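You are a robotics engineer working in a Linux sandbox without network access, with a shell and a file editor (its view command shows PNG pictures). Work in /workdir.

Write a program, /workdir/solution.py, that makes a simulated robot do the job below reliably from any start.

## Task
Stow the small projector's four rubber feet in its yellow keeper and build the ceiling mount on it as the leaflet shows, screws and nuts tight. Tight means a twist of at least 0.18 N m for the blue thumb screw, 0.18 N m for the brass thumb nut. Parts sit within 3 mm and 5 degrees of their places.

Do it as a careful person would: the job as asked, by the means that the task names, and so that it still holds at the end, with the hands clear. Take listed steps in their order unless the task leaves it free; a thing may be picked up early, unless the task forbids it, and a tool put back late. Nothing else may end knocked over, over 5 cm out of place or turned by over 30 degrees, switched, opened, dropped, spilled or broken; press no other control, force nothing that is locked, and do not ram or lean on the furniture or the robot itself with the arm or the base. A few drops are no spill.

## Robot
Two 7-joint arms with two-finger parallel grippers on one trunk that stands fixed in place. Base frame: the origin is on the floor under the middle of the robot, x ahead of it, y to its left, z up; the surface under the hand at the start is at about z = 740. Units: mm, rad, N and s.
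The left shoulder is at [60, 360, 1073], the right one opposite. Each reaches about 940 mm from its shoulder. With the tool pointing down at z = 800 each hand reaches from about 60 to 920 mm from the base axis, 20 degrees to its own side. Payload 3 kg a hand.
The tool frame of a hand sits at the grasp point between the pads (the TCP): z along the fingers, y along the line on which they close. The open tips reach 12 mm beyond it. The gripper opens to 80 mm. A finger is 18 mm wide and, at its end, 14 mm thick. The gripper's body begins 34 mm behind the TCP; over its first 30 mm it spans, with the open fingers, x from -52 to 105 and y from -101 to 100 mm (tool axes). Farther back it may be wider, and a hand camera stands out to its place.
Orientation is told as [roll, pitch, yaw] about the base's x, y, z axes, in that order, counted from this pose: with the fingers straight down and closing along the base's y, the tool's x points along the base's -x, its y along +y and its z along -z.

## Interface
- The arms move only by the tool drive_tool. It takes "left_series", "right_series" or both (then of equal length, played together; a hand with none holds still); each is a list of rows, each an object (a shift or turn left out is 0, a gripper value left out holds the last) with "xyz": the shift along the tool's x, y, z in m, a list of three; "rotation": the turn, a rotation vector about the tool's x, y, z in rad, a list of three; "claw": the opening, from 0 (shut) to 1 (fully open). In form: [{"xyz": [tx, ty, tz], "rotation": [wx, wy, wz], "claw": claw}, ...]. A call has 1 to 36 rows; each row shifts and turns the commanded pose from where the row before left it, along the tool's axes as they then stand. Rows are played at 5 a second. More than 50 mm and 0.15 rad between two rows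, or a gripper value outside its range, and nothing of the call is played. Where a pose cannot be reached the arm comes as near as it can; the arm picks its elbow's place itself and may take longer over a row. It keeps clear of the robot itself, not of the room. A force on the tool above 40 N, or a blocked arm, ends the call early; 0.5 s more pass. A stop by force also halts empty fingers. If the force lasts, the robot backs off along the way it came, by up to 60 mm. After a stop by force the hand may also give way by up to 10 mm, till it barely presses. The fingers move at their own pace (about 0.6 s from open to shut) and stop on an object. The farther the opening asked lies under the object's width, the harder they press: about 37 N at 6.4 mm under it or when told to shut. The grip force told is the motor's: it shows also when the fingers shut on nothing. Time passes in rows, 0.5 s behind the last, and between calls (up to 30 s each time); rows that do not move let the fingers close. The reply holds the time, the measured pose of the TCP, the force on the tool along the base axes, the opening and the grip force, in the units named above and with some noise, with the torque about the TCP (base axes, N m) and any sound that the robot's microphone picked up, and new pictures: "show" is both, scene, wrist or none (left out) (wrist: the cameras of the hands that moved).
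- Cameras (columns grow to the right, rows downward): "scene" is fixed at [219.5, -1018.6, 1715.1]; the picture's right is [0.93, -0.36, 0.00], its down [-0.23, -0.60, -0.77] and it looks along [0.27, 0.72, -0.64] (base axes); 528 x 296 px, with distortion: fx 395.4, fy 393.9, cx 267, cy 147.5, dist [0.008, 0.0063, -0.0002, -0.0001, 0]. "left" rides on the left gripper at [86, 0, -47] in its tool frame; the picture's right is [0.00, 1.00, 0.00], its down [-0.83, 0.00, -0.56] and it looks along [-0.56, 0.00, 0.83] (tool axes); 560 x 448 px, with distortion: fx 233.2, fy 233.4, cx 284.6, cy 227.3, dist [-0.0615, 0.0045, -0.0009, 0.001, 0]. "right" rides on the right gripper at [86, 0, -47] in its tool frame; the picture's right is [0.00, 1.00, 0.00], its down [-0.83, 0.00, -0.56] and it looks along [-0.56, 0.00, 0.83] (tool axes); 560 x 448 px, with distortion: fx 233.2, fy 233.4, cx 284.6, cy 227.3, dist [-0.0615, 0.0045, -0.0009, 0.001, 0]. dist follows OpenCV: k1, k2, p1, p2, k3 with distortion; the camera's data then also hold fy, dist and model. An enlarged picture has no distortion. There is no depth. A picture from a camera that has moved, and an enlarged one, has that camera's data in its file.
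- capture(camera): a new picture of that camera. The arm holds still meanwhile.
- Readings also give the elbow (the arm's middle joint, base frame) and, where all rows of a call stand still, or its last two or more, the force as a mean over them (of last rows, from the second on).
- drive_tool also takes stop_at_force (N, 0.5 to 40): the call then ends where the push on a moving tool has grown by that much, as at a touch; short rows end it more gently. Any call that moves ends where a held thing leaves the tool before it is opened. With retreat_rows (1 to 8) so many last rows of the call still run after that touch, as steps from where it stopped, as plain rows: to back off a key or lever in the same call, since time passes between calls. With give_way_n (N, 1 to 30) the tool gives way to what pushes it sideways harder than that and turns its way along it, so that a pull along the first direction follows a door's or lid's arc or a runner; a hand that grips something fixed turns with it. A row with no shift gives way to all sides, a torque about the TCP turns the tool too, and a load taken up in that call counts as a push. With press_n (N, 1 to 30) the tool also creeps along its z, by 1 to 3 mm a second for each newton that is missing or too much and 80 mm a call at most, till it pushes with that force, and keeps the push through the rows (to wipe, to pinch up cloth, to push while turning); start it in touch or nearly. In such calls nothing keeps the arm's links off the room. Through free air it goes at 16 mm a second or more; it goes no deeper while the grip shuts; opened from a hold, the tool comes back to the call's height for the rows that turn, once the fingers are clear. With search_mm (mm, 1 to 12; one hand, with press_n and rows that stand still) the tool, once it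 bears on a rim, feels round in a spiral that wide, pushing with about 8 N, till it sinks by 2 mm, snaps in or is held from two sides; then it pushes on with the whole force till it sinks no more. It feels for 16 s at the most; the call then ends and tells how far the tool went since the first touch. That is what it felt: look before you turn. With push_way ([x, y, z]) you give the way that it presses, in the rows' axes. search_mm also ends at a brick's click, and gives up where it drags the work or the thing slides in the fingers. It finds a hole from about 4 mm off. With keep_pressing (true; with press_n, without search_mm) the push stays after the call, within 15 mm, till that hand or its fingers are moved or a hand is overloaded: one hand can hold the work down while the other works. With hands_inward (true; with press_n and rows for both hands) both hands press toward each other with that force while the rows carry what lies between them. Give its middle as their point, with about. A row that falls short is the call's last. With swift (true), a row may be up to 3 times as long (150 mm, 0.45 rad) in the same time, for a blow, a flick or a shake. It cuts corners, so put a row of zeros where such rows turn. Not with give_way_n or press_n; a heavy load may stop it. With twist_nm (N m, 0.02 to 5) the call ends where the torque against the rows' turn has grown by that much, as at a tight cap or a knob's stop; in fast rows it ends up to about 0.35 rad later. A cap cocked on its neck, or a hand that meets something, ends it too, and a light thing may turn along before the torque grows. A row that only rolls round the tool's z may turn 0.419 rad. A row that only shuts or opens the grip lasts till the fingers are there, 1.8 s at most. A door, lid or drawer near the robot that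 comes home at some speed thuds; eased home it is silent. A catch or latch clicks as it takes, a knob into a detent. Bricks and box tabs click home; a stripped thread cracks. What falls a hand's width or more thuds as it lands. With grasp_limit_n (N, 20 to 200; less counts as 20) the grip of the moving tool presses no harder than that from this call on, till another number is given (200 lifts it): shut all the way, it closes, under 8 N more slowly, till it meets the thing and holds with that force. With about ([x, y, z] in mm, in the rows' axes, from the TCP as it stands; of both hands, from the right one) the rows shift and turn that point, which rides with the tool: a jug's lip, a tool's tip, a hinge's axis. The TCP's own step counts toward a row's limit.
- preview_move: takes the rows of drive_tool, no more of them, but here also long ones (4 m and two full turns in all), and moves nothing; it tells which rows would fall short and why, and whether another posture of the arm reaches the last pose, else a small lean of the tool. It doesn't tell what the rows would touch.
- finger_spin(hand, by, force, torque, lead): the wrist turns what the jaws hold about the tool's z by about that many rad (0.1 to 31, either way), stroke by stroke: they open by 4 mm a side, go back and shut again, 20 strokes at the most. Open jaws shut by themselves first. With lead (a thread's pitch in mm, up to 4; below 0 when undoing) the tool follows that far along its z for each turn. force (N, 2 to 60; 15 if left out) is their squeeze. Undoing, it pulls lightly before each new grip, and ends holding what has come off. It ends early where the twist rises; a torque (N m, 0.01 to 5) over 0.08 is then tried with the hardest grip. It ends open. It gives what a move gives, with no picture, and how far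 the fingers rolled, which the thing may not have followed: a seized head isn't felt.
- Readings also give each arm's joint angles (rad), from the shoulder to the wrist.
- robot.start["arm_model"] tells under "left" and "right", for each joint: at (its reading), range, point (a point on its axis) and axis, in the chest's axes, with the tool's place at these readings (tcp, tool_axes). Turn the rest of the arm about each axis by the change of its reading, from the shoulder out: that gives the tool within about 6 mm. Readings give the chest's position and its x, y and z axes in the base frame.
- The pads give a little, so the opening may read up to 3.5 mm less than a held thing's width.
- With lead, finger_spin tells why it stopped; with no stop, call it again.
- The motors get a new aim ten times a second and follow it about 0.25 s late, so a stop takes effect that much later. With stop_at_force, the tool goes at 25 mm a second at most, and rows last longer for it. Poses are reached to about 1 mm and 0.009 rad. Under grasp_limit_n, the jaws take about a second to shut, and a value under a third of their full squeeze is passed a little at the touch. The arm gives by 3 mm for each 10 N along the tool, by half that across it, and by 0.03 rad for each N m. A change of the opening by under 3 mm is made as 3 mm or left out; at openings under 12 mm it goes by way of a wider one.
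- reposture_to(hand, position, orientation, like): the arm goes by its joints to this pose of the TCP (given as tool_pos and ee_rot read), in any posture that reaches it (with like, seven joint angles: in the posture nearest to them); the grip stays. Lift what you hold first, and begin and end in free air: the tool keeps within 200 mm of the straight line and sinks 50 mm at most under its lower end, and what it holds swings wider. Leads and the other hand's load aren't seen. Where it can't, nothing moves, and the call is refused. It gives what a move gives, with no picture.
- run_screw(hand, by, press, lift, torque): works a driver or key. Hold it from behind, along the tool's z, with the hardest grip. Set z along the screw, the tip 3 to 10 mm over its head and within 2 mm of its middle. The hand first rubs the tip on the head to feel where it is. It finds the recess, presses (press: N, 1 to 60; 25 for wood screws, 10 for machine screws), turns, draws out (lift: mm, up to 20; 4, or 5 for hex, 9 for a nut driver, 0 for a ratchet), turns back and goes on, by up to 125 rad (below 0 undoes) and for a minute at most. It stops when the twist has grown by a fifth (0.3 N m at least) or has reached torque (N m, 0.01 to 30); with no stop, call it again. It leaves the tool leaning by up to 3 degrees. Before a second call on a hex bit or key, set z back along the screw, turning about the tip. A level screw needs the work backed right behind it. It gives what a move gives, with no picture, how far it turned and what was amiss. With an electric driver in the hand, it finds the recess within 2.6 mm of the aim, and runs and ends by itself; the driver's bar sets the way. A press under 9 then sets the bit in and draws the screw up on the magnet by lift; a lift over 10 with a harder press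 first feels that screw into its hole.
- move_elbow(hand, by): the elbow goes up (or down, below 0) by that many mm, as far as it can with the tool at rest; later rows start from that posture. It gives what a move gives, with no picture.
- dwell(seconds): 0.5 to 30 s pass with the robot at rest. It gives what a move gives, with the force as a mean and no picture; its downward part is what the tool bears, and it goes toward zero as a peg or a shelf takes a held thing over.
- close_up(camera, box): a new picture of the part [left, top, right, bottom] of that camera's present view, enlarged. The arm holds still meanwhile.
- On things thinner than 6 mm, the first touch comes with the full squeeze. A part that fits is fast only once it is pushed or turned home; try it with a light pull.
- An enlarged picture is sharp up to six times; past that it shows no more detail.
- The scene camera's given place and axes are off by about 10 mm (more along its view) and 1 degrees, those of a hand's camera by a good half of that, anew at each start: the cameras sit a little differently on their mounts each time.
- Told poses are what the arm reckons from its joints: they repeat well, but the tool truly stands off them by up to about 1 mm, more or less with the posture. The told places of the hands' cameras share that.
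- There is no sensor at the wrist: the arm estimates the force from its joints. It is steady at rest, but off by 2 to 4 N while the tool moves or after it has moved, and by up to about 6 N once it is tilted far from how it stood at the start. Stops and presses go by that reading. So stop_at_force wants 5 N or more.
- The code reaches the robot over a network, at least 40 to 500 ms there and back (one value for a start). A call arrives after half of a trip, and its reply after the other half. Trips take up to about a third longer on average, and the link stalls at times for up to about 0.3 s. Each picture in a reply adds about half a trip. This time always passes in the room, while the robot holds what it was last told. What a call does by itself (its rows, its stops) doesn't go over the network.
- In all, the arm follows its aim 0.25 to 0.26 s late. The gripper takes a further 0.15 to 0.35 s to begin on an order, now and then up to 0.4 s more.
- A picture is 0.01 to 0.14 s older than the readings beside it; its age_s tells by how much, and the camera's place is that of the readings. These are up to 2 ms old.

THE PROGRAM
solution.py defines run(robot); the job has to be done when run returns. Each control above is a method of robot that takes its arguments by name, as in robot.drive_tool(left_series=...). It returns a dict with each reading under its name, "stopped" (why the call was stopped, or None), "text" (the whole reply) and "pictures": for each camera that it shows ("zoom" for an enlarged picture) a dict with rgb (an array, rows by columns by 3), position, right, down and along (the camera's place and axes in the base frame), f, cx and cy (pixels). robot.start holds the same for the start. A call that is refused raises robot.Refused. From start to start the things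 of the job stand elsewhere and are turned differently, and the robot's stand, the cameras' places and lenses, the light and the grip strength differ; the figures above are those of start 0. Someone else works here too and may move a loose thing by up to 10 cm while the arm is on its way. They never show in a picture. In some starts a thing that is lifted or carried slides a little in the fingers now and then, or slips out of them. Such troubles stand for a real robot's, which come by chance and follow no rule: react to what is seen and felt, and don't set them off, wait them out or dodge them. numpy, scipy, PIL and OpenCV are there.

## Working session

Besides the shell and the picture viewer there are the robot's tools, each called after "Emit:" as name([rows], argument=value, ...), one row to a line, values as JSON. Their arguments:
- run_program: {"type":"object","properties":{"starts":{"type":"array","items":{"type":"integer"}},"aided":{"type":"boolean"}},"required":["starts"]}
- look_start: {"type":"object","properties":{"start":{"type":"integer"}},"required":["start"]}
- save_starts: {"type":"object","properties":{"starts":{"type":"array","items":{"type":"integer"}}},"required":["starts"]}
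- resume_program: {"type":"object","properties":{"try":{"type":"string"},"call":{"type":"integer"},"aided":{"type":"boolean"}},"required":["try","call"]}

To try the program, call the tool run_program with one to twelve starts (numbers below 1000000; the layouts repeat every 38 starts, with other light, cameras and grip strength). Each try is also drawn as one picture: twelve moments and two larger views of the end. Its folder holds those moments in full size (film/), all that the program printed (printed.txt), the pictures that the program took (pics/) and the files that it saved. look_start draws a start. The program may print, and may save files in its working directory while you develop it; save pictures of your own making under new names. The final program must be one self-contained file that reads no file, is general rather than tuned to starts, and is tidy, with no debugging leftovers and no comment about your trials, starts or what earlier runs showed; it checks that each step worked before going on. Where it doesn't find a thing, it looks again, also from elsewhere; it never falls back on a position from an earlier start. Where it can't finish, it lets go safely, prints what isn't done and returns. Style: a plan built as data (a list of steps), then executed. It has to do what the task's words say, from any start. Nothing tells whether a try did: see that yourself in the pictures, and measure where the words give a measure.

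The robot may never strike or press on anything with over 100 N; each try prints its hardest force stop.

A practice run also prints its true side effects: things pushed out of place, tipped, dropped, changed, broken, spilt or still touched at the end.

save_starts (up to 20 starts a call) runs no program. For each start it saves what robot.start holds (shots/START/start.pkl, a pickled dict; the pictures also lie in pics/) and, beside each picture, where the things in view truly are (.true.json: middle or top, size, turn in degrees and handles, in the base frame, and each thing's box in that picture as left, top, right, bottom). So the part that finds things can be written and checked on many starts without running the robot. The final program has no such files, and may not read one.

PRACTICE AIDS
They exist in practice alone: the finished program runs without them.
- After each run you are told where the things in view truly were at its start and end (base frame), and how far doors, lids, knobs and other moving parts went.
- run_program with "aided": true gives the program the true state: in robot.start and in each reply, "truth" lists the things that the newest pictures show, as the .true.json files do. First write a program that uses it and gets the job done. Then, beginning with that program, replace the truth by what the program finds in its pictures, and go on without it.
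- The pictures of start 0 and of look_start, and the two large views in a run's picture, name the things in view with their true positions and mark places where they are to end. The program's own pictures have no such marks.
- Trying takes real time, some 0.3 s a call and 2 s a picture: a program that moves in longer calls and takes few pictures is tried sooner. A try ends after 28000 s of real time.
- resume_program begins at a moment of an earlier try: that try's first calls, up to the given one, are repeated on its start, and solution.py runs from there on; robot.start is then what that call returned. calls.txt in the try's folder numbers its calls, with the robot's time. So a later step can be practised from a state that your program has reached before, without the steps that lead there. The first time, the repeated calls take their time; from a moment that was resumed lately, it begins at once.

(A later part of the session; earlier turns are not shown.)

```bash
cd /workdir; cat src/k_work.py src/l_run.py; cat dev/h.py
```

```text
# -------------------------------------------------------------------------------------------------- work

TIGHT = 0.18  # N m, for screws and nuts alike
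PATIENCE = 24  # how many moves and searches one step may take


class Worker(Scout):
    """Carries out the steps of a plan: picks, puts, presses and screws, and checks each result."""

    def __init__(self, robot):
        super().__init__(robot)
        self.finished = set()  # the steps without a seat that are done
        self.tries = Counter()

    def is_done(self, step):
        if not step.seat:
            return step in self.finished
        thing = self.scene.anchor(step.seat)
        return bool(thing) and (thing.fast or step.action == 'place')

    def execute(self, plan):
        """Work on the first step that is not done, thinking it over after each setback, until none is left."""
        lost, trouble = None, 'there is no headway'
        while step := next((step for step in plan if not self.is_done(step)), None):
            if not self.tries[step]:
                self.planner.shunned.clear()
            elif self.tries[step] >= PATIENCE:
                raise Setback(trouble)
            self.tries[step] += 1
            try:
                if lost:
                    self.refind(lost)
                    lost = None
                elif getattr(self, step.action)(step):
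                    self.finished.add(step)
            except Setback as setback:
                lost, trouble = self.dropped() or setback.thing, str(setback)

    @property
    def held(self):
        return [hand.load for hand in self.hands if hand.load]

    def dropped(self):
        """The thing that has left the jaws unasked, if one has."""
        for hand in self.hands:
            if hand.load:
                hand.call('dwell', seconds=1.0)
                if hand.empty:
                    thing, hand.load = hand.load, None
                    return thing

    def withdraw(self):
        """Put down what is held and take both hands out of the way."""
        for _ in range(3):
            with suppress(Setback):
                self.dropped()
                if self.held:
                    self.perform(self.planner.choose(self.held, None))
        for hand in self.hands:
            with suppress(Setback):
                self.follow_path(hand, hand.home)

    # the actions of the plan; those without a seat tell when they have finished

    def find_things(self, step):
        self.survey(stray=40 * (self.tries[step] > 1))
        return True

    def draw_near(self, step):
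        """Drag the projector if some of the work on it would be out of reach."""
        stretch = self.planner.stretch
        enough = max(stretch(self.scene.projector.pose) - 20, EASY_REACH + 12)
        if self.held:
            return self.perform(self.planner.choose(self.held, None))
        if stretch(self.scene.projector.pose) < EASY_REACH + 20 or self.tries[step] > PATIENCE / 2:
            return True
        try:
            move = self.planner.drag(lambda pose: stretch(pose) < enough)
        except Blocked:
            return True
        self.perform(move)

    def place(self, step):
        """Take a part one leg of its way to a seat, or make room for that."""
        scene, seat = self.scene, step.seat
        if not scene.loose(seat.kind):
            self.search(seat.kind)
        intruders = [thing for thing in scene.intruders(seat) if thing not in self.held]
        parts = self.held or intruders or scene.loose(seat.kind)
        if not parts:
            self.tries[step] += PATIENCE // 3
            raise Setback(f'no {seat.kind.name} is to be found')
        if not self.held and parts[0].kind is seat.kind and scene.sits(parts[0], seat):
            parts[0].seat = seat
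        elif parts[0].kind is not seat.kind or len(intruders + self.held) > 1 or any(hand.askew for hand in self.hands):
            self.perform(self.planner.set_aside(parts, Solids()))
        else:
            try:
                move = self.planner.choose(parts, seat)
            except Blocked:
                move = self.way_out(parts, lambda thing: self.planner.choose([thing], seat))
            self.perform(move, seat)

    def press(self, step):
        self.fasten(step.seat, self.press_home)

    def tighten(self, step):
        self.fasten(step.seat, self.screw_down)

    def inspect(self, _):
        """Look the assembly over from all round, for the parts that nothing holds down."""
        scene = self.scene
        views = self.circle_round(apply(scene.projector.pose, [0, -30, 120]), 110, (280,), 5)
        if not self.refit(scene.projector, views, 4.0, LEVEL):
            raise Lost(scene.projector)
        for thing in scene.all(FOOT) + scene.all(POST) + scene.all(PIN):
            seen = self.refit(thing, views, 5.0, LYING)
            if seen is False or seen and not scene.sits(thing, thing.seat):
                raise Lost(thing, 'has left its place')
        return True

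    # picking and putting

    def way_out(self, things, need):
        return self.planner.choose(self.held, None) if self.held else self.planner.make_room(things, need)

    def perform(self, move, seat=None):
        """Carry out a pull, or a transfer to a stop or into a seat."""
        if isinstance(move, Pull):
            with self.planner.trying(move.poses[0] @ move.grip.tool):
                return self.pull(move)
        if not move.hand.load:
            with self.planner.trying(move.source @ move.grip.tool):
                self.pick(move)
        with self.planner.trying(move.site.pose @ move.grip.tool):
            self.travel(move.hand, self.planner.outlook(move, move.hand.hold))
            if move.final:
                self.install(move, seat)
            else:
                self.put_down(move)

    def hover_over(self, hand, tool, width):
        self.travel(hand, self.planner.hover(hand, tool))
        hand.jaws(width + JAW_PLAY)

    def close_in(self, hand, tool, thing):
        """Bring the open jaws straight on to a tool pose round a thing."""
        lowest = (carried(tool[None], finger_balls(hand.gap))[0] @ [0, 0, 1, -1]).min()
        tool = shift(z=max(0, self.scene.table + 1.2 - lowest)) @ tool
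        self.planner.require_room(hand, tool, thing)
        stopped = hand.move(tool @ shift(z=-26), step=8, stop_at_force=11) or hand.move(tool, step=5, stop_at_force=7)
        if stopped and apart(hand.pose, tool)[0] > 2.5:
            hand.move(tool @ shift(z=-HOVER))
            raise Lost(thing, 'or something else was in the way of the fingers')

    def grasp(self, hand, grip, thing):
        self.close_in(hand, thing.pose @ grip.tool, thing)
        hand.grip = grip
        hand.jaws(0)
        if not hand.fits:
            self.release(hand)
            raise Lost(thing, 'was not between the jaws as planned')

    def release(self, hand):
        hand.load = None
        self.back_off(hand, max(hand.gap, hand.grip.width))

    def back_off(self, hand, width):
        hand.jaws(width + JAW_PLAY)
        hand.move(hand.pose @ shift(z=-HOVER), step=18, rest=1)

    def pick(self, transfer):
        thing, hand, grip = transfer[:3]
        thing.pose = transfer.source
        self.hover_over(hand, thing.pose @ grip.tool, grip.width)
        self.sight(hand, thing, 7.0)
        self.grasp(hand, grip, thing)
        start = hand.pose
        hand.load, hand.hold = thing, inverse(start) @ thing.pose
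        hand.hold[1, 3] = inverse(grip.tool)[1, 3]
        thing.fast = False
        if hand.move(frame(self.planner.lift(thing)) @ start, step=5, rest=1, stop_at_force=32 if thing.kind is FOOT else 14):
            hand.call('dwell', seconds=1.0)
            if not hand.empty:
                hand.move(start, step=3, stop_at_force=25)
                self.release(hand)
            raise Lost(thing, 'could not be lifted')
        self.measure_hold(hand)

    def lower(self, hand, site):
        """Take the load along the site's way until it touches or is a little beyond; tells whether it has touched."""
        def tool(height):
            return frame(-height * site.way) @ site.pose @ inverse(hand.hold)

        stopped = hand.move(tool(site.depth + 8), tool(site.depth + 3), step=8, stop_at_force=11)
        if stopped:
            raise Setback(f'the {hand.side} arm was stopped: {stopped}')
        return hand.move(tool(-2.0), step=2.5, stop_at_force=7)

    def put_down(self, transfer):
        thing, hand = transfer[:2]
        spot, projector = transfer.site.pose[:3, 3], self.scene.projector
        if spot[2] > self.scene.table + DECK - 5 and self.refit(projector, [hand.look(spot, 150)], 4.0, LEVEL) is False:
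            raise Lost(projector)
        self.measure_hold(hand)
        self.lower(hand, transfer.site)
        self.release(hand)
        self.sight(hand, thing, 16.0)

    def install(self, transfer, seat):
        """Put the load into its seat, as far as it goes without turning or hard pressing."""
        thing, hand = transfer[:2]
        variant = inverse(self.scene.site(seat).pose) @ transfer.site.pose
        site = self.measure_site(hand, seat)
        site = site._replace(pose=frame(-seat.tight * site.way) @ site.pose @ variant, depth=seat.depth - seat.tight)
        self.measure_hold(hand)
        if hand.askew:
            raise Setback(f'the {thing.kind.name} has twisted in the jaws')
        self.planner.require_room(hand, site.pose @ inverse(hand.hold), thing)

        def left():
            return (site.pose[:3, 3] - thing.pose[:3, 3]) @ site.way

        try:
            if not self.lower(hand, site):
                self.measure_projector(hand, site.marks[:1])
            elif left() > seat.slack and not hand.empty:
                hand.press(site.way, 10, search_mm=3)
            if left() > seat.slack:
                raise Setback(f'the {thing.kind.name} did not go in')
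        except Setback:
            hand.move(frame(min(left() - site.depth - 12, 0) * site.way) @ hand.pose, step=6)
            raise
        self.release(hand)
        self.measure_seated(hand, thing, seat)

    def pull(self, pull):
        """Drag the projector by one of its sockets."""
        hand, grip, poses = pull
        projector = self.scene.projector
        self.hover_over(hand, projector.pose @ grip.tool, grip.width)
        self.measure_projector(hand, [apply(projector.pose, grip.tool[:3, 3])])
        self.grasp(hand, grip, projector)
        hold = inverse(poses[0]) @ hand.pose
        hand.move(*(pose @ hold for pose in poses[1:]), step=5)
        self.scene.place(projector, poses[-1] @ inverse(poses[0]) @ projector.pose)
        self.release(hand)
        self.locate_projector()

    # fastening

    def fasten(self, seat, means):
        """Make a seated part fast from straight above, or make room for that."""
        thing = self.scene.anchor(seat)
        try:
            hand, grip, pose = self.planner.from_above(thing)
        except Blocked:
            return self.perform(self.way_out([thing], self.planner.from_above))
        with self.planner.trying(pose @ grip.tool):
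            means(hand, grip, pose, thing)
            self.measure_seated(hand, thing, seat)

    def press_home(self, hand, grip, pose, thing):
        """Press on a part's top with the shut fingertips."""
        tool = pose @ grip.tool
        if hand.pose[2, 2] > -0.999 or np.linalg.norm((hand.pose - tool)[:2, 3]) > 10 or self.planner.shunned:
            self.hover_over(hand, tool, grip.width)
            self.measure_seated(hand, thing, thing.seat)
        top = thing.solids.bounds()[1][:, 2].max()
        above = frame(np.r_[self.scene.site(thing.seat).pose[:2, 3], top + TIP + 5], hand.pose[:3, :3])
        hand.jaws(0)
        hand.move(above, step=20)
        hand.press(-Z, 30)
        thing.fast = hand.reading('ft_force')[2] > 26 and hand.pose[2, 3] > above[2, 3] - 15
        hand.move(above @ shift(z=-HOVER), step=15, rest=1)
        hand.jaws(grip.width + JAW_PLAY)

    def screw_down(self, hand, grip, pose, thing):
        """Turn a part stroke by stroke, until the twist that it bears is measured to be enough."""
        seat, wound = thing.seat, grip.tool @ turn(Z, -STROKE / 2)
        self.hover_over(hand, pose @ wound, grip.width)
        self.measure_seated(hand, thing, seat)
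        self.close_in(hand, frame(thing.pose[:3, 3], pose[:3, :3]) @ wound, thing)
        lead, out = seat.pitch * STROKE / (2 * np.pi), thing.pose[2, 3] - self.scene.site(seat).pose[2, 3]
        hand.grip, twist = grip, 0.0
        try:
            for k in range(int(seat.tight / lead) + 10):
                readings = 6 if twist > 0.7 * TIGHT else 1
                twist = hand.stroke(thing, readings, lead * (k * lead < out))
                thing.fast = readings > 1 and twist >= TIGHT
                if thing.fast:
                    break
        finally:
            self.back_off(hand, grip.width)


def run(robot):
    plan, worker = build_plan(), Worker(robot)
    try:
        worker.execute(plan)
    except Setback as setback:
        print(f'Giving up: {setback}.')
    worker.withdraw()
    for step in plan:
        if not worker.is_done(step):
            print('Not done:', step.action.replace('_', ' '), step.seat.name if step.seat else '')
import pickle,time,os,glob,traceback,sys
np.set_printoptions(precision=2,suppress=True,linewidth=170)
LOG=dict(n=0,calls=0,f=0,s=0); EVENTS=[]; WK=[]
KINDS={k.name:k for k in list(globals().values()) if isinstance(k,Kind)}
_print=print; _out=open('log.txt','w')
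def print(*a,loud=False):
    _print(*a,file=_out,flush=True)
    if loud: _print(*a,flush=True)
def slim(v): return dict(jpg=cv2.imencode('.jpg',v.rgb,[1,95,cv2.IMWRITE_JPEG_SAMPLING_FACTOR,cv2.IMWRITE_JPEG_SAMPLING_FACTOR_444])[1],f=v.focal,cx=v.centre[0],cy=v.centre[1],pose=v.pose,hand=(v.hand.poses,v.hand.sizes),wood=v.wood)
_refit=Scout.refit; _fit=fit; LAST=[]
def fit(*a,**k):
    r=_fit(*a,**k); LAST.append(r); del LAST[:-50]; return r
def refit(self,thing,views,*a,**k):
    old=thing.pose; del LAST[:]; ok=_refit(self,thing,views,*a,**k); LOG['n']+=1; P=thing.kind is PROJECTOR; b=self.scene.solids(thing,*[t for t in self.scene.things if t.seat and P])
    best=max(LAST,key=evidence) if LAST else Fit(old,0,0,0); d=apply(best.pose,thing.kind.middle)-apply(old,thing.kind.middle); who=sys._getframe(1).f_code.co_name
    print('  fit#%d %s %s %s sup %s n %d d'%(LOG['n'],who,thing.kind.name,{True:'ok',False:'FAIL',None:'UNCLEAR'}[ok],'/'.join(dict.fromkeys('%.2f'%f.support for f in (LAST[0],best))),best.count),d,'rot %.1f'%np.degrees(twist_between(thing.kind,old,best.pose)))
    os.makedirs('fits',exist_ok=True)
    pickle.dump(dict(parts=[(t.kind.name,inverse(thing.pose)@t.pose) for t in self.scene.things if t.seat and P],kind=thing.kind.name,old=old,new=best.pose,views=[slim(v) for v in views if v][:6],blockers=(b.poses,b.sizes),a=a,k=k,who=who,ok=ok),open('fits/%d.pkl'%LOG['n'],'wb'))
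    return ok
Scout.refit=refit
def dump(sc): return dict(table=sc.table,free=sc.free,outline=sc.outline,things=[(t.kind.name,t.pose,t.seat and t.seat.name,t.fast) for t in sc.things])
_find=find; SEEN={}
def find(kind,count,views,scene,region,random):
    t=time.process_time(); r=_find(kind,count,views,scene,region,random); LOG['f']+=1; os.makedirs('finds',exist_ok=True)
    if SEEN.get('v') is not views[0]: SEEN.update(v=views[0],n=LOG['f']); pickle.dump([slim(v) for v in views],open('finds/v%d.pkl'%LOG['f'],'wb'))
    pickle.dump(dict(kind=kind.name,count=count,views=SEEN['n'],scene=dump(scene),region=region,found=[(m,t.pose) for m,t in r]),open('finds/%d.pkl'%LOG['f'],'wb'))
    print('  find#%d %s x%d %dv %.0fs'%(LOG['f'],kind.name,count,len(views),time.process_time()-t),' '.join('%.2f(%d,%d,%d %d°)'%(m,*t.middle,np.degrees(np.arccos(np.clip(t.pose[2,2],-1,1)))) for m,t in r[:count+1])); return r
_cal=calibrate
def calibrate(*a):
    r=_cal(*a); print('  calibrated',len(a[2]),r[2],to_twist(r[0])*[1,1,1,57,57,57],r[1][:3,3],'%.2f'%np.degrees(heading(r[1]))); return r
_call=Hand.call
def call(self,control,**a):
    try: r=_call(self,control,**a); LOG['calls']+=1
    except Setback as e:
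        print('   REFUSED after %d'%LOG['calls'],e,self.side,self.joints,'->',np.array(a.get('like',0))); raise
    if r.get('stopped') and 'as much as was asked' not in r['stopped'] and control!='finger_spin': print('   [%d %s STOP: %s]'%(LOG['calls'],control,r['stopped'][:200]),self.reading('ft_force'))
    T=[l for l in r['text'].split('\n') if not l.startswith(('left_','right_','chest','t:','stopped','stops so far'))]
    if control=='finger_spin': print('   spin[%d] %.1f rad z %.2f'%(LOG['calls'],r['fingers rolled'],self.pose[2,3]),self.reading('ft_force'),r['stopped'],' | '.join(l for l in T if not l.startswith(('fingers','strokes'))))
    elif 'search_mm' in a or 'ound' in ' '.join(T): print('   TEXT[%d]'%LOG['calls'],' | '.join(T)[:400])
    elif 'press_n' in a: print('   pressed z %.2f'%self.pose[2,3],self.reading('ft_force'))
    return r
Hand.call=call
def snapshot(w): return dict(readings={k:v for k,v in w.hands[0].readings.items() if k!='pictures'},mounts=[x.mount for x in w.hands],**dump(w.scene),shunned=list(w.planner.shunned),
    loads=[h.load and h.load in w.scene.things and (w.scene.things.index(h.load),tuple(h.grip),h.hold) for h in w.hands])
_dropped=Worker.dropped
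def dropped(self):
    e=sys.exc_info()[1]
    if e:
        LOG['s']+=1; pickle.dump(snapshot(self),open('sb%d.pkl'%LOG['s'],'wb')); where=[f.name for f in traceback.extract_tb(e.__traceback__) if f.name not in('execute','perform','wrapped','trying','fasten')]
        print(' SETBACK sb%d call %d: %s'%(LOG['s'],LOG['calls'],e),'@','>'.join(where)); EVENTS.append('%d:%s'%(LOG.get('k',0),str(e).replace('the ','')[:60]))
    return _dropped(self)
Worker.dropped=dropped
def wrap_method(cls,name,before=None,after=None):
    f=getattr(cls,name)
    def wrapped(self,*a,**k):
        if before: before(self,*a,**k)
        r=f(self,*a,**k)
        if after: after(self,r,*a,**k)
        return r
    setattr(cls,name,wrapped)
lean=lambda p:int(np.degrees(np.arccos(np.clip(-p[2,2],-1,1))))
def b_perform(w,m,seat=None):
    if isinstance(m,Pull): print(' PULL',m.hand.side,m.poses[0][:3,3],'->',m.poses[-1][:3,3],'%.0f deg'%np.degrees(apart(m.poses[0],m.poses[-1])[1]),'cpu %.0f'%time.process_time()); EVENTS.append('pull')
    else: print(' transfer',m.thing.kind.name,m.hand.side,m.thing.middle.round(),'->',m.site.pose[:3,3].round(),'final' if m.final else 'STOP','lean',[lean(p@m.grip.tool) for p in (m.source,m.site.pose)],'w',m.grip.width,'cpu %.0f'%time.process_time())
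wrap_method(Worker,'perform',b_perform)
wrap_method(Worker,'grasp',None,lambda w,r,h,g,t:print('   gap',h.gap))
wrap_method(Worker,'lower',None,lambda w,r,h,s:print('   lowered','touch' if r else 'NO TOUCH',(h.load.pose[:3,3]-s.pose[:3,3]),h.reading('ft_force')))
wrap_method(Scout,'locate_projector',None,lambda w,r:print('   projector moved by %.1f'%r))
TW=[]
def a_stroke(h,r,thing,n,feed): TW.append('%s%d/%d'%('*'*(n>1),100*r,100*h.reading('ft_torque')[2]))
wrap_method(Hand,'stroke',None,a_stroke)
def a_back(w,h,width):
    if TW: print('   strokes',len(TW),*TW,h.reading('ft_force')); del TW[:]
wrap_method(Worker,'back_off',a_back)
_sits=Scene.sits
def sits(sc,t,seat):
    r=_sits(sc,t,seat); s=sc.site(seat); off=t.middle-apply(s.pose,t.kind.middle); m='   sits %s out %.2f aside %.2f angle %.1f'%(bool(r),-off@s.way,np.linalg.norm(np.cross(off,s.way)),np.degrees(twist_between(t.kind,t.pose,s.pose)))
    if m!=LOG.get('m'): print(m)
    LOG['m']=m; return r
Scene.sits=sits
def save(w,k):
    h=w.hands[0]; h.call('dwell',seconds=0.5);
    st=dict(k=k,log=dict(LOG),model=h.readings['arm_model'],**snapshot(w)); st['log']['pics']={s:p for s,p in LOG['pics'].items() if s!='scene'}
    pickle.dump(st,open('ck%d.pkl'%k,'wb'))
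    print('== checkpoint step',k,'call',LOG['calls'],'t',h.readings['t'],'cpu %.0f'%time.process_time())
def rebuild(w,st,plan):
    sc=w.scene; sc.table,sc.free,sc.outline=st['table'],st['free'],st['outline']; sc.things=[]
    for n,p,s,f in st['things']:
        t=Thing(KINDS[n],p); t.seat=next((x.seat for x in plan if x.seat and x.seat.name==s),None); t.fast=f; sc.things.append(t)
    for x,m in zip(w.hands,st['mounts']): x.mount=m
def restore(robot,plan):
    if robot.start['t']<1: LOG['pics']=robot.start['pictures']; return Worker(robot)
    st=pickle.load(open(open('/workdir/dev/from.txt').read().strip(),'rb')); LOG.update(st['log']); robot.start['arm_model']=st['model']; robot.start['pictures']=LOG['pics']; w=Worker(robot)
    rebuild(w,st,plan); w.finished={s for s in plan[:st['k']] if not s.seat}; return w
LASTSTEP=99; HOOK=None; MAXTRIES=12; MAXEVENTS=16
class Enough(Exception): pass
def run(robot):
    plan=build_plan(); w=restore(robot,plan); WK.append(w)
    def b_step(w,step):
        k=plan.index(step)
        if k!=LOG.get('k'):
            LOG['k']=k
            if k and not w.held and not os.path.exists('ck%d.pkl'%k): save(w,k)
            if k>=LASTSTEP: raise Enough()
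            print('STEP',k,step.action,step.seat.name if step.seat else '')
        if HOOK: HOOK(w,k,plan)
        if w.tries[step]>MAXTRIES or len(EVENTS)>MAXEVENTS: raise Enough()
    LOG.pop('k',None)
    for a in {s.action for s in plan}: wrap_method(Worker,a,b_step)
    try:
        try: w.execute(plan); end='DONE'
        except Setback as e: end='GAVE UP at %d: %s'%(LOG['k'],e)
        except Enough: end='ENOUGH at %s'%LOG['k']
        w.withdraw()
    except Exception as e: end='CRASH at %s %r'%(LOG.get('k'),e); print(traceback.format_exc())
    print(end,'t %.0f cpu %.0f'%(w.hands[0].readings['t'],time.process_time()),'|',' | '.join(EVENTS[:8]),'(%d events)'%len(EVENTS),loud=True)
```

```bash
cd /workdir; cat dev/log.sh; cat dev/ck.py dev/show.py dev/sim.py dev/plan.py; awk '/STEP 16/,0' runs/031_start9/log.txt | cut -c1-220 | head -90
```

```text
#!/bin/bash
# log.sh RUN_DIR_PREFIX FROMSTEP [lines] : compact log
f=$(ls -d /workdir/runs/$1*|head -1)/log.txt
sed -n "/STEP $2 /,\$p" $f | uniq | awk '/REFUSED/{if(r++>0)next} !/REFUSED/{r=0} {print}' | sed 's/thumb //; s/mount //; s/  */ /g; s/\[ /[/g; s/ ok sup//; s/stopped: stopped in/stop/; s/; the com\]/]/' | cut -c1-${W:-200} | head -${3:-80}
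# offline worker from a run's checkpoint: w,plan=state('016_start0','ck6')
exec(open('/workdir/dev/show.py').read().split("if __name__")[0])
class Fake:
    class Refused(Exception): pass
    def __init__(s,n): s.start=pickle.load(open(f'/workdir/shots/{n%38}/start.pkl','rb'))
def rebuild(sc,st,plan):
    sc.table,sc.free,sc.outline=st['table'],st['free'],st['outline']; sc.things=[]
    if sc.free.shape[1]==2: sc.free=np.c_[sc.free,np.full(len(sc.free),45)]
    for n,p,s,f in st['things']:
        t=Thing(KINDS[n],p); t.seat=next((x.seat for x in plan if x.seat and x.seat.name==s),None); t.fast=f; sc.things.append(t)
def state(run,name):
    d=glob.glob(f'/workdir/runs/{run}*')[0]; st=pickle.load(open(f'{d}/{name}.pkl','rb')); w=Worker(Fake(int(d.split('start')[-1]))); plan=build_plan(); rebuild(w.scene,st,plan)
    w.hands[0].readings.update(st.get('readings',{}))
    for h,m in zip(w.hands,st['mounts']): h.mount=m
    for h,l in zip(w.hands,st.get('loads',[])):
        if l: h.load=w.scene.things[l[0]]; h.grip=Grip(*l[1]); h.hold=l[2]
    w.planner.shunned=st.get('shunned',[])
    return w,plan
def finds(run,i):
    d=glob.glob(f'/workdir/runs/{run}*')[0]; f=pickle.load(open(f'{d}/finds/{i}.pkl','rb')); V=[]
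    for x in pickle.load(open(f'{d}/finds/v{f["views"]}.pkl','rb')): v=fat(x); v.wood=x['wood']; V.append(v)
    sc=Scene(740); rebuild(sc,f['scene'],build_plan()); return KINDS[f['kind']],f['count'],V,sc,f['region'],f['found']
def things(w):
    for t in w.scene.things: print(' ',t.kind.name,t.middle,'tilt %d'%np.degrees(np.arccos(np.clip(t.pose[2,2],-1,1))),t.seat and t.seat.name or '')
# usage: show.py RUN ids... [c=cols s=scale] : overlays (green=new, magenta=old if o=1)
exec(open('/workdir/dev/env.py').read())
KINDS={k.name:k for k in globals().values() if isinstance(k,Kind)}
def fat(d): return View(dict(rgb=cv2.imdecode(d['jpg'],1),f=d['f'],cx=d['cx'],cy=d['cy']),d['pose'],Solids(*d['hand']))
def load(run,i):
    d=pickle.load(open(glob.glob(f'/workdir/runs/{run}*/fits/{i}.pkl')[0],'rb')); d['views']=[fat(v) for v in d['views']]; d['blockers']=Solids(*d['blockers']); d['kind']=KINDS[d['kind']]; d['shape']=Shape().include(d['kind'].shape); [d['shape'].include(KINDS[n].shape,T) for n,T in d.get('parts',[])]; return d
if __name__=='__main__' and len(sys.argv)>2:
    o=dict(c=4,s=.7,o=0,g=.7,n=1); o.update({a[0]:float(a[2:]) for a in sys.argv[2:] if '=' in a}); I=[];L=[]
    for i in sys.argv[2:]:
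        if '=' in i: continue
        d=load(sys.argv[1],i)
        for v in d['views'][:4]: I.append(draw(v,[(d['shape'],d['new'])]*int(o['n'])+[(d['shape'],d['old'])]*int(o['o']),d['blockers'],o['g'])); L.append(i)
    sheet(I,'/workdir/m1.png',int(o['c']),o['s'],labels=L)
# offline: run the executor with perfect skills; prints the moves chosen per layout
exec(open('/workdir/dev/plan.py').read())
def simulate(w,plan,verbose=False):
    out=[]; sc=w.scene
    def perform(m,seat=None):
        if isinstance(m,Pull):
            out.append('PULL(%s %.0fmm %.0fdeg)'%(m.hand.side[0],*np.multiply(apart(m.poses[0],m.poses[-1]),[1,57.3]))); sc.place(sc.projector,m.poses[-1]); return
        m.thing.pose=m.site.pose
        L=[int(np.degrees(np.arccos(np.clip(-(p@m.grip.tool)[2,2],-1,1)))) for p in (m.source,m.site.pose)]
        if m.final: m.thing.seat=seat
        out.append('%s%s%s'%(m.thing.kind.name.split()[-1][:2],'' if m.final else '>stop','' if max(L)<25 else '%d/%d'%tuple(L)))
    def fasten(seat,means):
        t=sc.anchor(seat)
        try: w.planner.from_above(t); t.fast=True
        except Blocked: perform(w.way_out([t],w.planner.from_above))
    w.perform,w.fasten,w.search=perform,fasten,lambda *a:None; w.finished={plan[0],plan[-1]}
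    t=time.time()
    for step in plan:
        for i in range(10):
            if w.is_done(step): break
            w.tries[step]+=1
            try:
                if getattr(w,step.action)(step): w.finished.add(step)
            except Setback as e: return out+['FAIL %s %s: %s'%(step.action,step.seat and step.seat.name,e)],time.time()-t
        else: return out+['LOOP %s'%(step.seat and step.seat.name)],time.time()-t
    return out,time.time()-t
if __name__=='__main__' and len(sys.argv)>1:
  for s in map(int,sys.argv[1:]):
    w,plan=scene(s); miss={k.name:w.scene.missing(k) for k in STOCK if w.scene.missing(k)}; s0=w.planner.stretch(w.scene.projector.pose)
    o,t=simulate(w,plan); print(s,'stretch %.0f'%s0,miss or '','%.0fs'%t,*o,flush=True)
# offline planner test with perfect execution
exec(open('/workdir/dev/ck.py').read())
def scene(s):
    g=[x for x in sorted(glob.glob(f'/workdir/runs/[0-9]*_start{s}/ck1.pkl')) if x.split('/')[-2]>'024']
    if g: return state(g[-1].split('/')[-2],'ck1')
    w=Worker(Fake(s)); plan=build_plan(); T=pickle.load(open(f'/workdir/dev/scenes/{s}.pkl','rb'))
    w.scene.things=[Thing(KINDS[n],p) for n,p in T]; w.scene.table=T[0][1][2,3]; w.scene.free,w.scene.outline=pickle.load(open(f'/workdir/dev/scenes/{s}t.pkl','rb')); return w,plan
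def topmap(w,size=.45,extra=()):
    im=np.full((int(800*size),int(1240*size),3),255,np.uint8); px=lambda p:np.round(np.c_[(620-p[:,1])*size,(1050-p[:,0])*size]).astype(np.int32)
    cv2.polylines(im,[px(w.scene.outline)],True,(150,150,150))
    col=dict(white=(0,160,0),dark=(0,0,0),blue=(255,0,0),yellow=(0,170,220),red=(0,0,255),grey=(130,130,130))
    for t in w.scene.things:
        for h in t.solids.hulls(): cv2.polylines(im,[cv2.convexHull(px(h))],True,col[t.kind.colour])
    for h in extra: cv2.polylines(im,[cv2.convexHull(px(h))],True,(255,0,255))
    for y in(360,-360): cv2.circle(im,tuple(px(np.array([[60,y]]))[0].tolist()),int(795*size),(200,200,255))
    return im
def grid(ims,cols,out='/workdir/m1.png'):
    while len(ims)%cols: ims.append(ims[0]*0+255)
    cv2.imwrite(out,np.vstack([np.hstack(ims[i:i+cols]) for i in range(0,len(ims),cols)]))
STEP 16 place thumb screw 1 in its socket
   sits False out -77.52 aside 278.53 angle 2.8
 transfer thumb screw right [496. -38. 752.] -> [758.  -4. 848.] final lean [30, 60] w 25.8 cpu 60
  fit#96 sight thumb screw ok sup 0.78 n 218 d [-0.56 -0.31  0.54] rot 0.6
   gap 24.3
  fit#97 measure_hold thumb screw ok sup 0.73 n 233 d [ 0.   -0.01 -0.62] rot 1.1
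  fit#98 measure_projector projector ok sup 0.71/0.72 n 544 d [-0.58 -0.17 -0.26] rot 0.0
  fit#99 measure_site spacer ok sup 0.96 n 34 d [ 0.   -0.08  0.  ] rot 0.0
  fit#100 measure_hold thumb screw ok sup 0.70 n 240 d [-0.07 -0.19 -0.1 ] rot 0.3
   lowered touch [-0.34  0.23 -0.09] [-0.2  1.3 -1.4]
  fit#101 measure_projector projector ok sup 0.65/0.66 n 421 d [-0.15  0.49 -0.4 ] rot 0.1
  fit#102 measure_site spacer ok sup 0.88 n 53 d [ 0.03 -0.02  0.  ] rot 0.0
  fit#103 measure_seated thumb screw ok sup 0.63 n 146 d [-0.24 -0.17 -0.14] rot 1.3
   sits True out 3.06 aside 0.30 angle 1.3
== checkpoint step 17 call 416 t 481.0 cpu 61
STEP 17 place thumb screw 2 in its socket
   sits False out -77.07 aside 241.03 angle 2.8
 transfer thumb screw left [ 540. -149.  756.] -> [614. -14. 847.] final lean [16, 59] w 25.8 cpu 62
  fit#104 sight thumb screw ok sup 0.75/0.76 n 123 d [ 0.14 -1.04  0.33] rot 2.1
   gap 24.3
  fit#105 measure_hold thumb screw ok sup 0.74/0.78 n 98 d [ 0.57  4.44 -2.91] rot 16.2
  fit#106 measure_projector projector ok sup 0.81 n 477 d [ 0.24 -0.47  0.72] rot 0.3
  fit#107 measure_site spacer UNCLEAR sup 0.00 n 0 d [0. 0. 0.] rot 0.0
  fit#108 measure_hold thumb screw ok sup 0.74/0.73 n 102 d [-3.83 -7.62 -0.44] rot 29.2
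   lowered touch [ 0.05 -0.65 19.06] [-0.2  0.4 -0.1]
   [434 drive_tool STOP: stopped in row 8 (left hand): it sank and bears again, or is held from two sides; the commanded pose is now the measured one] [-0.3  0.5  2.3]
   TEXT[434] left joints allow a turn about the tool's z of: [2.793, -3.665] | the left tool went since the first touch: [-0.8, -2.0, -16.1]
 SETBACK sb1 call 435: the thumb screw did not go in @ place>install
 transfer thumb screw left [614. -17. 879.] -> [615. -14. 848.] final lean [44, 44] w 25.8 cpu 63
  fit#109 measure_projector projector ok sup 0.40 n 322 d [-0.19  0.03 -0.52] rot 0.1
  fit#110 measure_site spacer UNCLEAR sup 0.00 n 0 d [0. 0. 0.] rot 0.0
  fit#111 measure_hold thumb screw ok sup 0.66/0.71 n 99 d [3.76 8.11 0.07] rot 31.2
   lowered touch [-0.02  0.02 21.25] [1.3 1.2 2.2]
   TEXT[446] left joints allow a turn about the tool's z of: [5.585, -1.047] | the left tool went since the first touch: [-1.0, -0.9, -10.4]
 SETBACK sb2 call 447: the thumb screw did not go in @ place>install
 transfer thumb screw left [614. -13. 876.] -> [615. -14. 847.] final lean [44, 44] w 25.8 cpu 64
  fit#112 measure_projector projector ok sup 0.51 n 527 d [ 0.41  0.4  -0.43] rot 0.1
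  fit#113 measure_site spacer UNCLEAR sup 0.00 n 0 d [0. 0. 0.] rot 0.0
  fit#114 measure_hold thumb screw ok sup 0.70 n 95 d [-1.09 -0.16  1.05] rot 1.5
   lowered touch [-0.93 -0.72  2.11] [ 0.  -0.5  2.9]
   TEXT[456] left joints allow a turn about the tool's z of: [2.618, -2.967] | the left tool went since the first touch: [0.0, -1.2, -1.3]
  fit#115 measure_projector projector ok sup 0.53 n 456 d [ 0.15 -0.48  0.27] rot 0.1
  fit#116 measure_site spacer UNCLEAR sup 0.94 n 10 d [-0.01 -0.41 -0.  ] rot 0.0
  fit#117 measure_seated thumb screw UNCLEAR sup 0.19/0.46 n 96 d [ 0.72 -2.22  1.04] rot 13.3
 SETBACK sb3 call 461: the thumb screw is not seen where it should be @ place>install>measure_seated
  fit#118 locate_projector projector ok sup 0.58 n 1113 d [-0.15  1.06 -0.08] rot 0.2
   projector moved by 1.4
  fit#119 look_about screw tray ok sup 0.83 n 1189 d [-0.35 -0.21 -0.1 ] rot 0.1
  fit#120 look_about thumb screw ok sup 0.72 n 1072 d [-0.69 -0.35  0.06] rot 1.4
  find#12 thumb screw x1 4v 2s 0.75(638,-58,759 178°)
   sits False out -76.93 aside 241.21 angle 2.8
 transfer thumb screw right [ 559. -104.  760.] -> [615. -13. 847.] final lean [30, 59] w 25.8 cpu 71
  fit#121 sight thumb screw ok sup 0.76 n 218 d [0.12 0.3  0.48] rot 1.0
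   gap 24.0
  fit#122 measure_hold thumb screw ok sup 0.75 n 232 d [ 0.33 -0.2  -0.76] rot 0.6
  fit#123 measure_projector projector ok sup 0.43/0.46 n 373 d [-0.81 -0.37  0.37] rot 0.2
  fit#124 measure_site spacer ok sup 0.56 n 33 d [-0.29 -0.38  0.  ] rot 0.0
  fit#125 measure_hold thumb screw ok sup 0.71 n 230 d [-0.18  0.33  0.16] rot 0.2
   lowered touch [0.21 0.41 0.22] [-1.2  1.4  0.4]
  fit#126 measure_projector projector ok sup 0.55 n 402 d [ 0.04  0.12 -0.52] rot 0.0
  fit#127 measure_site spacer ok sup 0.69 n 52 d [ 0.3  -0.23 -0.02] rot 0.0
  fit#128 measure_seated thumb screw ok sup 0.77 n 148 d [-0.36  0.74  0.52] rot 0.8
   sits True out 3.72 aside 0.82 angle 0.8
== checkpoint step 18 call 508 t 654.4 cpu 72
STEP 18 place thumb screw 3 in its socket
   sits False out -76.82 aside 441.17 angle 2.8
 transfer thumb screw right [ 635. -254.  768.] -> [599. 186. 847.] final lean [2, 0] w 25.8 cpu 74
  fit#129 sight thumb screw ok sup 0.72 n 116 d [0.12 0.62 0.18] rot 1.0
   gap 24.9
  fit#130 measure_hold thumb screw ok sup 0.59/0.64 n 200 d [-0.51  0.14  0.67] rot 1.8
  fit#131 measure_projector projector ok sup 0.75 n 481 d [-0.09  0.16 -0.04] rot 0.2
  fit#132 measure_site spacer UNCLEAR sup 0.86 n 12 d [0.27 0.14 0.  ] rot 0.0
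  fit#133 measure_hold thumb screw ok sup 0.80 n 206 d [-0.23 -0.21  0.11] rot 1.4
   lowered touch [-0.15  0.18  1.1 ] [ 2.5  3.6 -2.4]
  fit#134 measure_projector projector ok sup 0.51/0.58 n 431 d [-0.65 -1.89  0.1 ] rot 0.0
  fit#135 measure_site spacer UNCLEAR sup 0.38 n 11 d [-0.08  0.05  0.  ] rot 0.0
  fit#136 measure_seated thumb screw ok sup 0.79 n 116 d [0.69 0.3  0.58] rot 0.3
   sits True out 3.78 aside 0.75 angle 0.3
== checkpoint step 19 call 529 t 684.0 cpu 75
STEP 19 place thumb screw 4 in its socket
   sits False out -85.58 aside 273.53 angle 178.9
 SETBACK sb4 call 529: no way is found to make room @ place>way_out>make_room>drag
 SETBACK sb5 call 529: no way is found to make room @ place>way_out>make_room>drag
 SETBACK sb6 call 529: no way is found to make room @ place>way_out>make_room>drag
 SETBACK sb7 call 529: no way is found to make room @ place>way_out>make_room>drag
 SETBACK sb8 call 529: no way is found to make room @ place>way_out>make_room>drag
 SETBACK sb9 call 529: no way is found to make room @ place>way_out>make_room>drag
 SETBACK sb10 call 529: no way is found to make room @ place>way_out>make_room>drag
 SETBACK sb11 call 529: no way is found to make room @ place>way_out>make_room>drag
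 SETBACK sb12 call 529: no way is found to make room @ place>way_out>make_room>drag
```

```bash
cd /workdir; python dev/show.py 031_start9 104 105 108 111 114 117 c=3 s=.8 o=1; awk '/STEP 15/,0' runs/031_start31/log.txt | cut -c1-200 | uniq | head -70
```

```text
STEP 15 place arm 2 on its spacers
   sits False out -81.90 aside 238.49 angle 21.1
 transfer mount arm left [598. 276. 763.] -> [694.  35. 848.] final lean [0, 0] w 5.9 cpu 61
  fit#95 sight mount arm ok sup 0.83 n 446 d [-0.44  0.3  -0.14] rot 0.3
   gap 5.0
  fit#96 measure_hold mount arm ok sup 0.86 n 407 d [-0.07 -0.11  0.24] rot 0.4
  fit#97 measure_projector projector ok sup 0.77 n 691 d [-0.26  0.16 -0.32] rot 0.1
  fit#98 measure_site spacer ok sup 0.87 n 170 d [-0.04 -0.18  0.03] rot 0.0
  fit#99 measure_site spacer ok sup 0.78 n 160 d [0.14 0.06 0.03] rot 0.0
  fit#100 measure_hold mount arm ok sup 0.85 n 407 d [-0.05  0.03  0.01] rot 0.0
   lowered NO TOUCH [-0.16  0.01  0.17] [-1.1 -0.9  4.3]
  fit#101 measure_projector projector ok sup 0.74 n 317 d [-0.38  0.16 -0.12] rot 0.1
  fit#102 measure_projector projector ok sup 0.81 n 450 d [ 0.03 -0.22  0.57] rot 0.1
  fit#103 measure_site spacer UNCLEAR sup 0.81 n 10 d [-0.16 -0.24  0.01] rot 0.0
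  fit#104 measure_site spacer ok sup 0.94 n 64 d [ 0.21 -0.02  0.04] rot 0.0
  fit#105 measure_seated mount arm ok sup 0.79 n 447 d [-0.36 -0.19  0.07] rot 0.8
   sits True out 0.07 aside 0.41 angle 0.8
  fit#106 measure_seated mount arm ok sup 0.79 n 447 d [-0.27 -0.2   0.03] rot 0.3
== checkpoint step 16 call 430 t 609.0 cpu 62
STEP 16 place thumb screw 1 in its socket
   sits False out -93.05 aside 341.13 angle 89.8
 transfer thumb screw right [ 664. -441.  753.] -> [ 773. -118.  848.] final lean [3, 90] w 25.8 cpu 63
  fit#107 sight thumb screw ok sup 0.78 n 206 d [ 0.41 -0.2   0.2 ] rot 0.4
   gap 24.1
  fit#108 measure_hold thumb screw ok sup 0.77 n 101 d [-0.12  0.16  0.07] rot 0.7
  fit#109 measure_projector projector ok sup 0.83 n 483 d [ 0.95 -0.65  0.37] rot 0.1
  fit#110 measure_site spacer ok sup 0.87 n 66 d [-0.09 -0.03  0.02] rot 0.0
  fit#111 measure_hold thumb screw ok sup 0.75 n 89 d [ 0.03 -0.25  0.3 ] rot 0.4
   lowered NO TOUCH [-0.02  0.16 -0.3 ] [0.  0.  1.5]
  fit#112 measure_projector projector ok sup 0.74/0.75 n 387 d [-0.1   0.03 -0.36] rot 0.0
  fit#113 measure_projector projector ok sup 0.80 n 493 d [ 0.2  -0.15  0.33] rot 0.0
  fit#114 measure_site spacer ok sup 0.88 n 29 d [-0.04  0.16  0.02] rot 0.0
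  fit#115 measure_seated thumb screw ok sup 0.86 n 149 d [ 0.14 -0.17  0.04] rot 1.0
   sits True out 3.24 aside 0.22 angle 1.0
== checkpoint step 17 call 456 t 648.5 cpu 64
STEP 17 place thumb screw 2 in its socket
   sits False out -94.31 aside 158.77 angle 90.3
 transfer thumb screw right [ 595. -403.  753.] -> [ 631. -125.  848.] final lean [14, 75] w 25.8 cpu 64
  fit#116 sight thumb screw ok sup 0.71 n 276 d [-0.05  0.24  0.02] rot 0.1
   gap 24.1
  fit#117 measure_hold thumb screw ok sup 0.71 n 221 d [-0.    0.06  0.15] rot 0.4
  fit#118 measure_projector projector ok sup 0.62/0.68 n 421 d [-0.04  0.54 -0.17] rot 0.0
  fit#119 measure_site spacer ok sup 0.85 n 83 d [-0.2  -0.52  0.  ] rot 0.0
  fit#120 measure_hold thumb screw ok sup 0.72 n 228 d [ 0.   -0.05 -0.06] rot 0.6
   lowered touch [-0.34  0.13  0.31] [ 0.6 -0.3 -1. ]
  fit#121 measure_projector projector ok sup 0.50/0.71 n 348 d [ 0.31 -1.74  0.27] rot 0.2
  fit#122 measure_site spacer ok sup 0.78 n 55 d [-0.02  0.15 -0.05] rot 0.0
  fit#123 measure_seated thumb screw ok sup 0.78 n 165 d [ 0.04  0.05 -0.24] rot 0.2
   sits True out 2.96 aside 0.06 angle 0.2
== checkpoint step 18 call 479 t 685.2 cpu 66
STEP 18 place thumb screw 3 in its socket
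   sits False out -94.56 aside 312.20 angle 90.2
 PULL left [697.89 -22.86 740.05] -> [685.46  -7.19 740.05] 0 deg cpu 71
  fit#124 measure_projector projector ok sup 0.79 n 479 d [-1.13  2.16 -1.01] rot 0.2
   gap 24.8
  fit#125 locate_projector projector ok sup 0.32/0.79 n 1101 d [-0.16 -7.03  0.4 ] rot 1.2
   projector moved by 9.1
   sits False out -93.96 aside 328.47 angle 90.2
 transfer thumb screw right [ 771. -200.  752.] -> [435.   2. 752.] STOP lean [15, 14] w 25.8 cpu 74
  fit#126 sight thumb screw ok sup 0.75 n 264 d [-0.61 -0.24  1.1 ] rot 0.5
   gap 23.8
  fit#127 measure_hold thumb screw ok sup 0.81 n 264 d [ 0.32 -0.56  0.21] rot 0.6
  fit#128 measure_hold thumb screw ok sup 0.74 n 264 d [ 0.   -0.18  0.05] rot 0.0
   lowered touch [-0.38 -0.01  1.05] [ 0.4 -0.3  1.5]
  fit#129 sight thumb screw ok sup 0.76 n 264 d [0.4  0.65 0.29] rot 0.2
   sits False out -92.55 aside 193.94 angle 90.2
 transfer thumb screw right [435.   1. 753.] -> [609.  86. 848.] final lean [45, 44] w 25.8 cpu 75
  fit#130 sight thumb screw ok sup 0.71 n 268 d [-0.2   0.93 -0.1 ] rot 0.9
   gap 24.1
   [531 drive_tool STOP: stopped in row 8 (right hand): the held thing left the tool; the commanded pose is now the measured one] [ 1.9  0.1 -0.2]
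```

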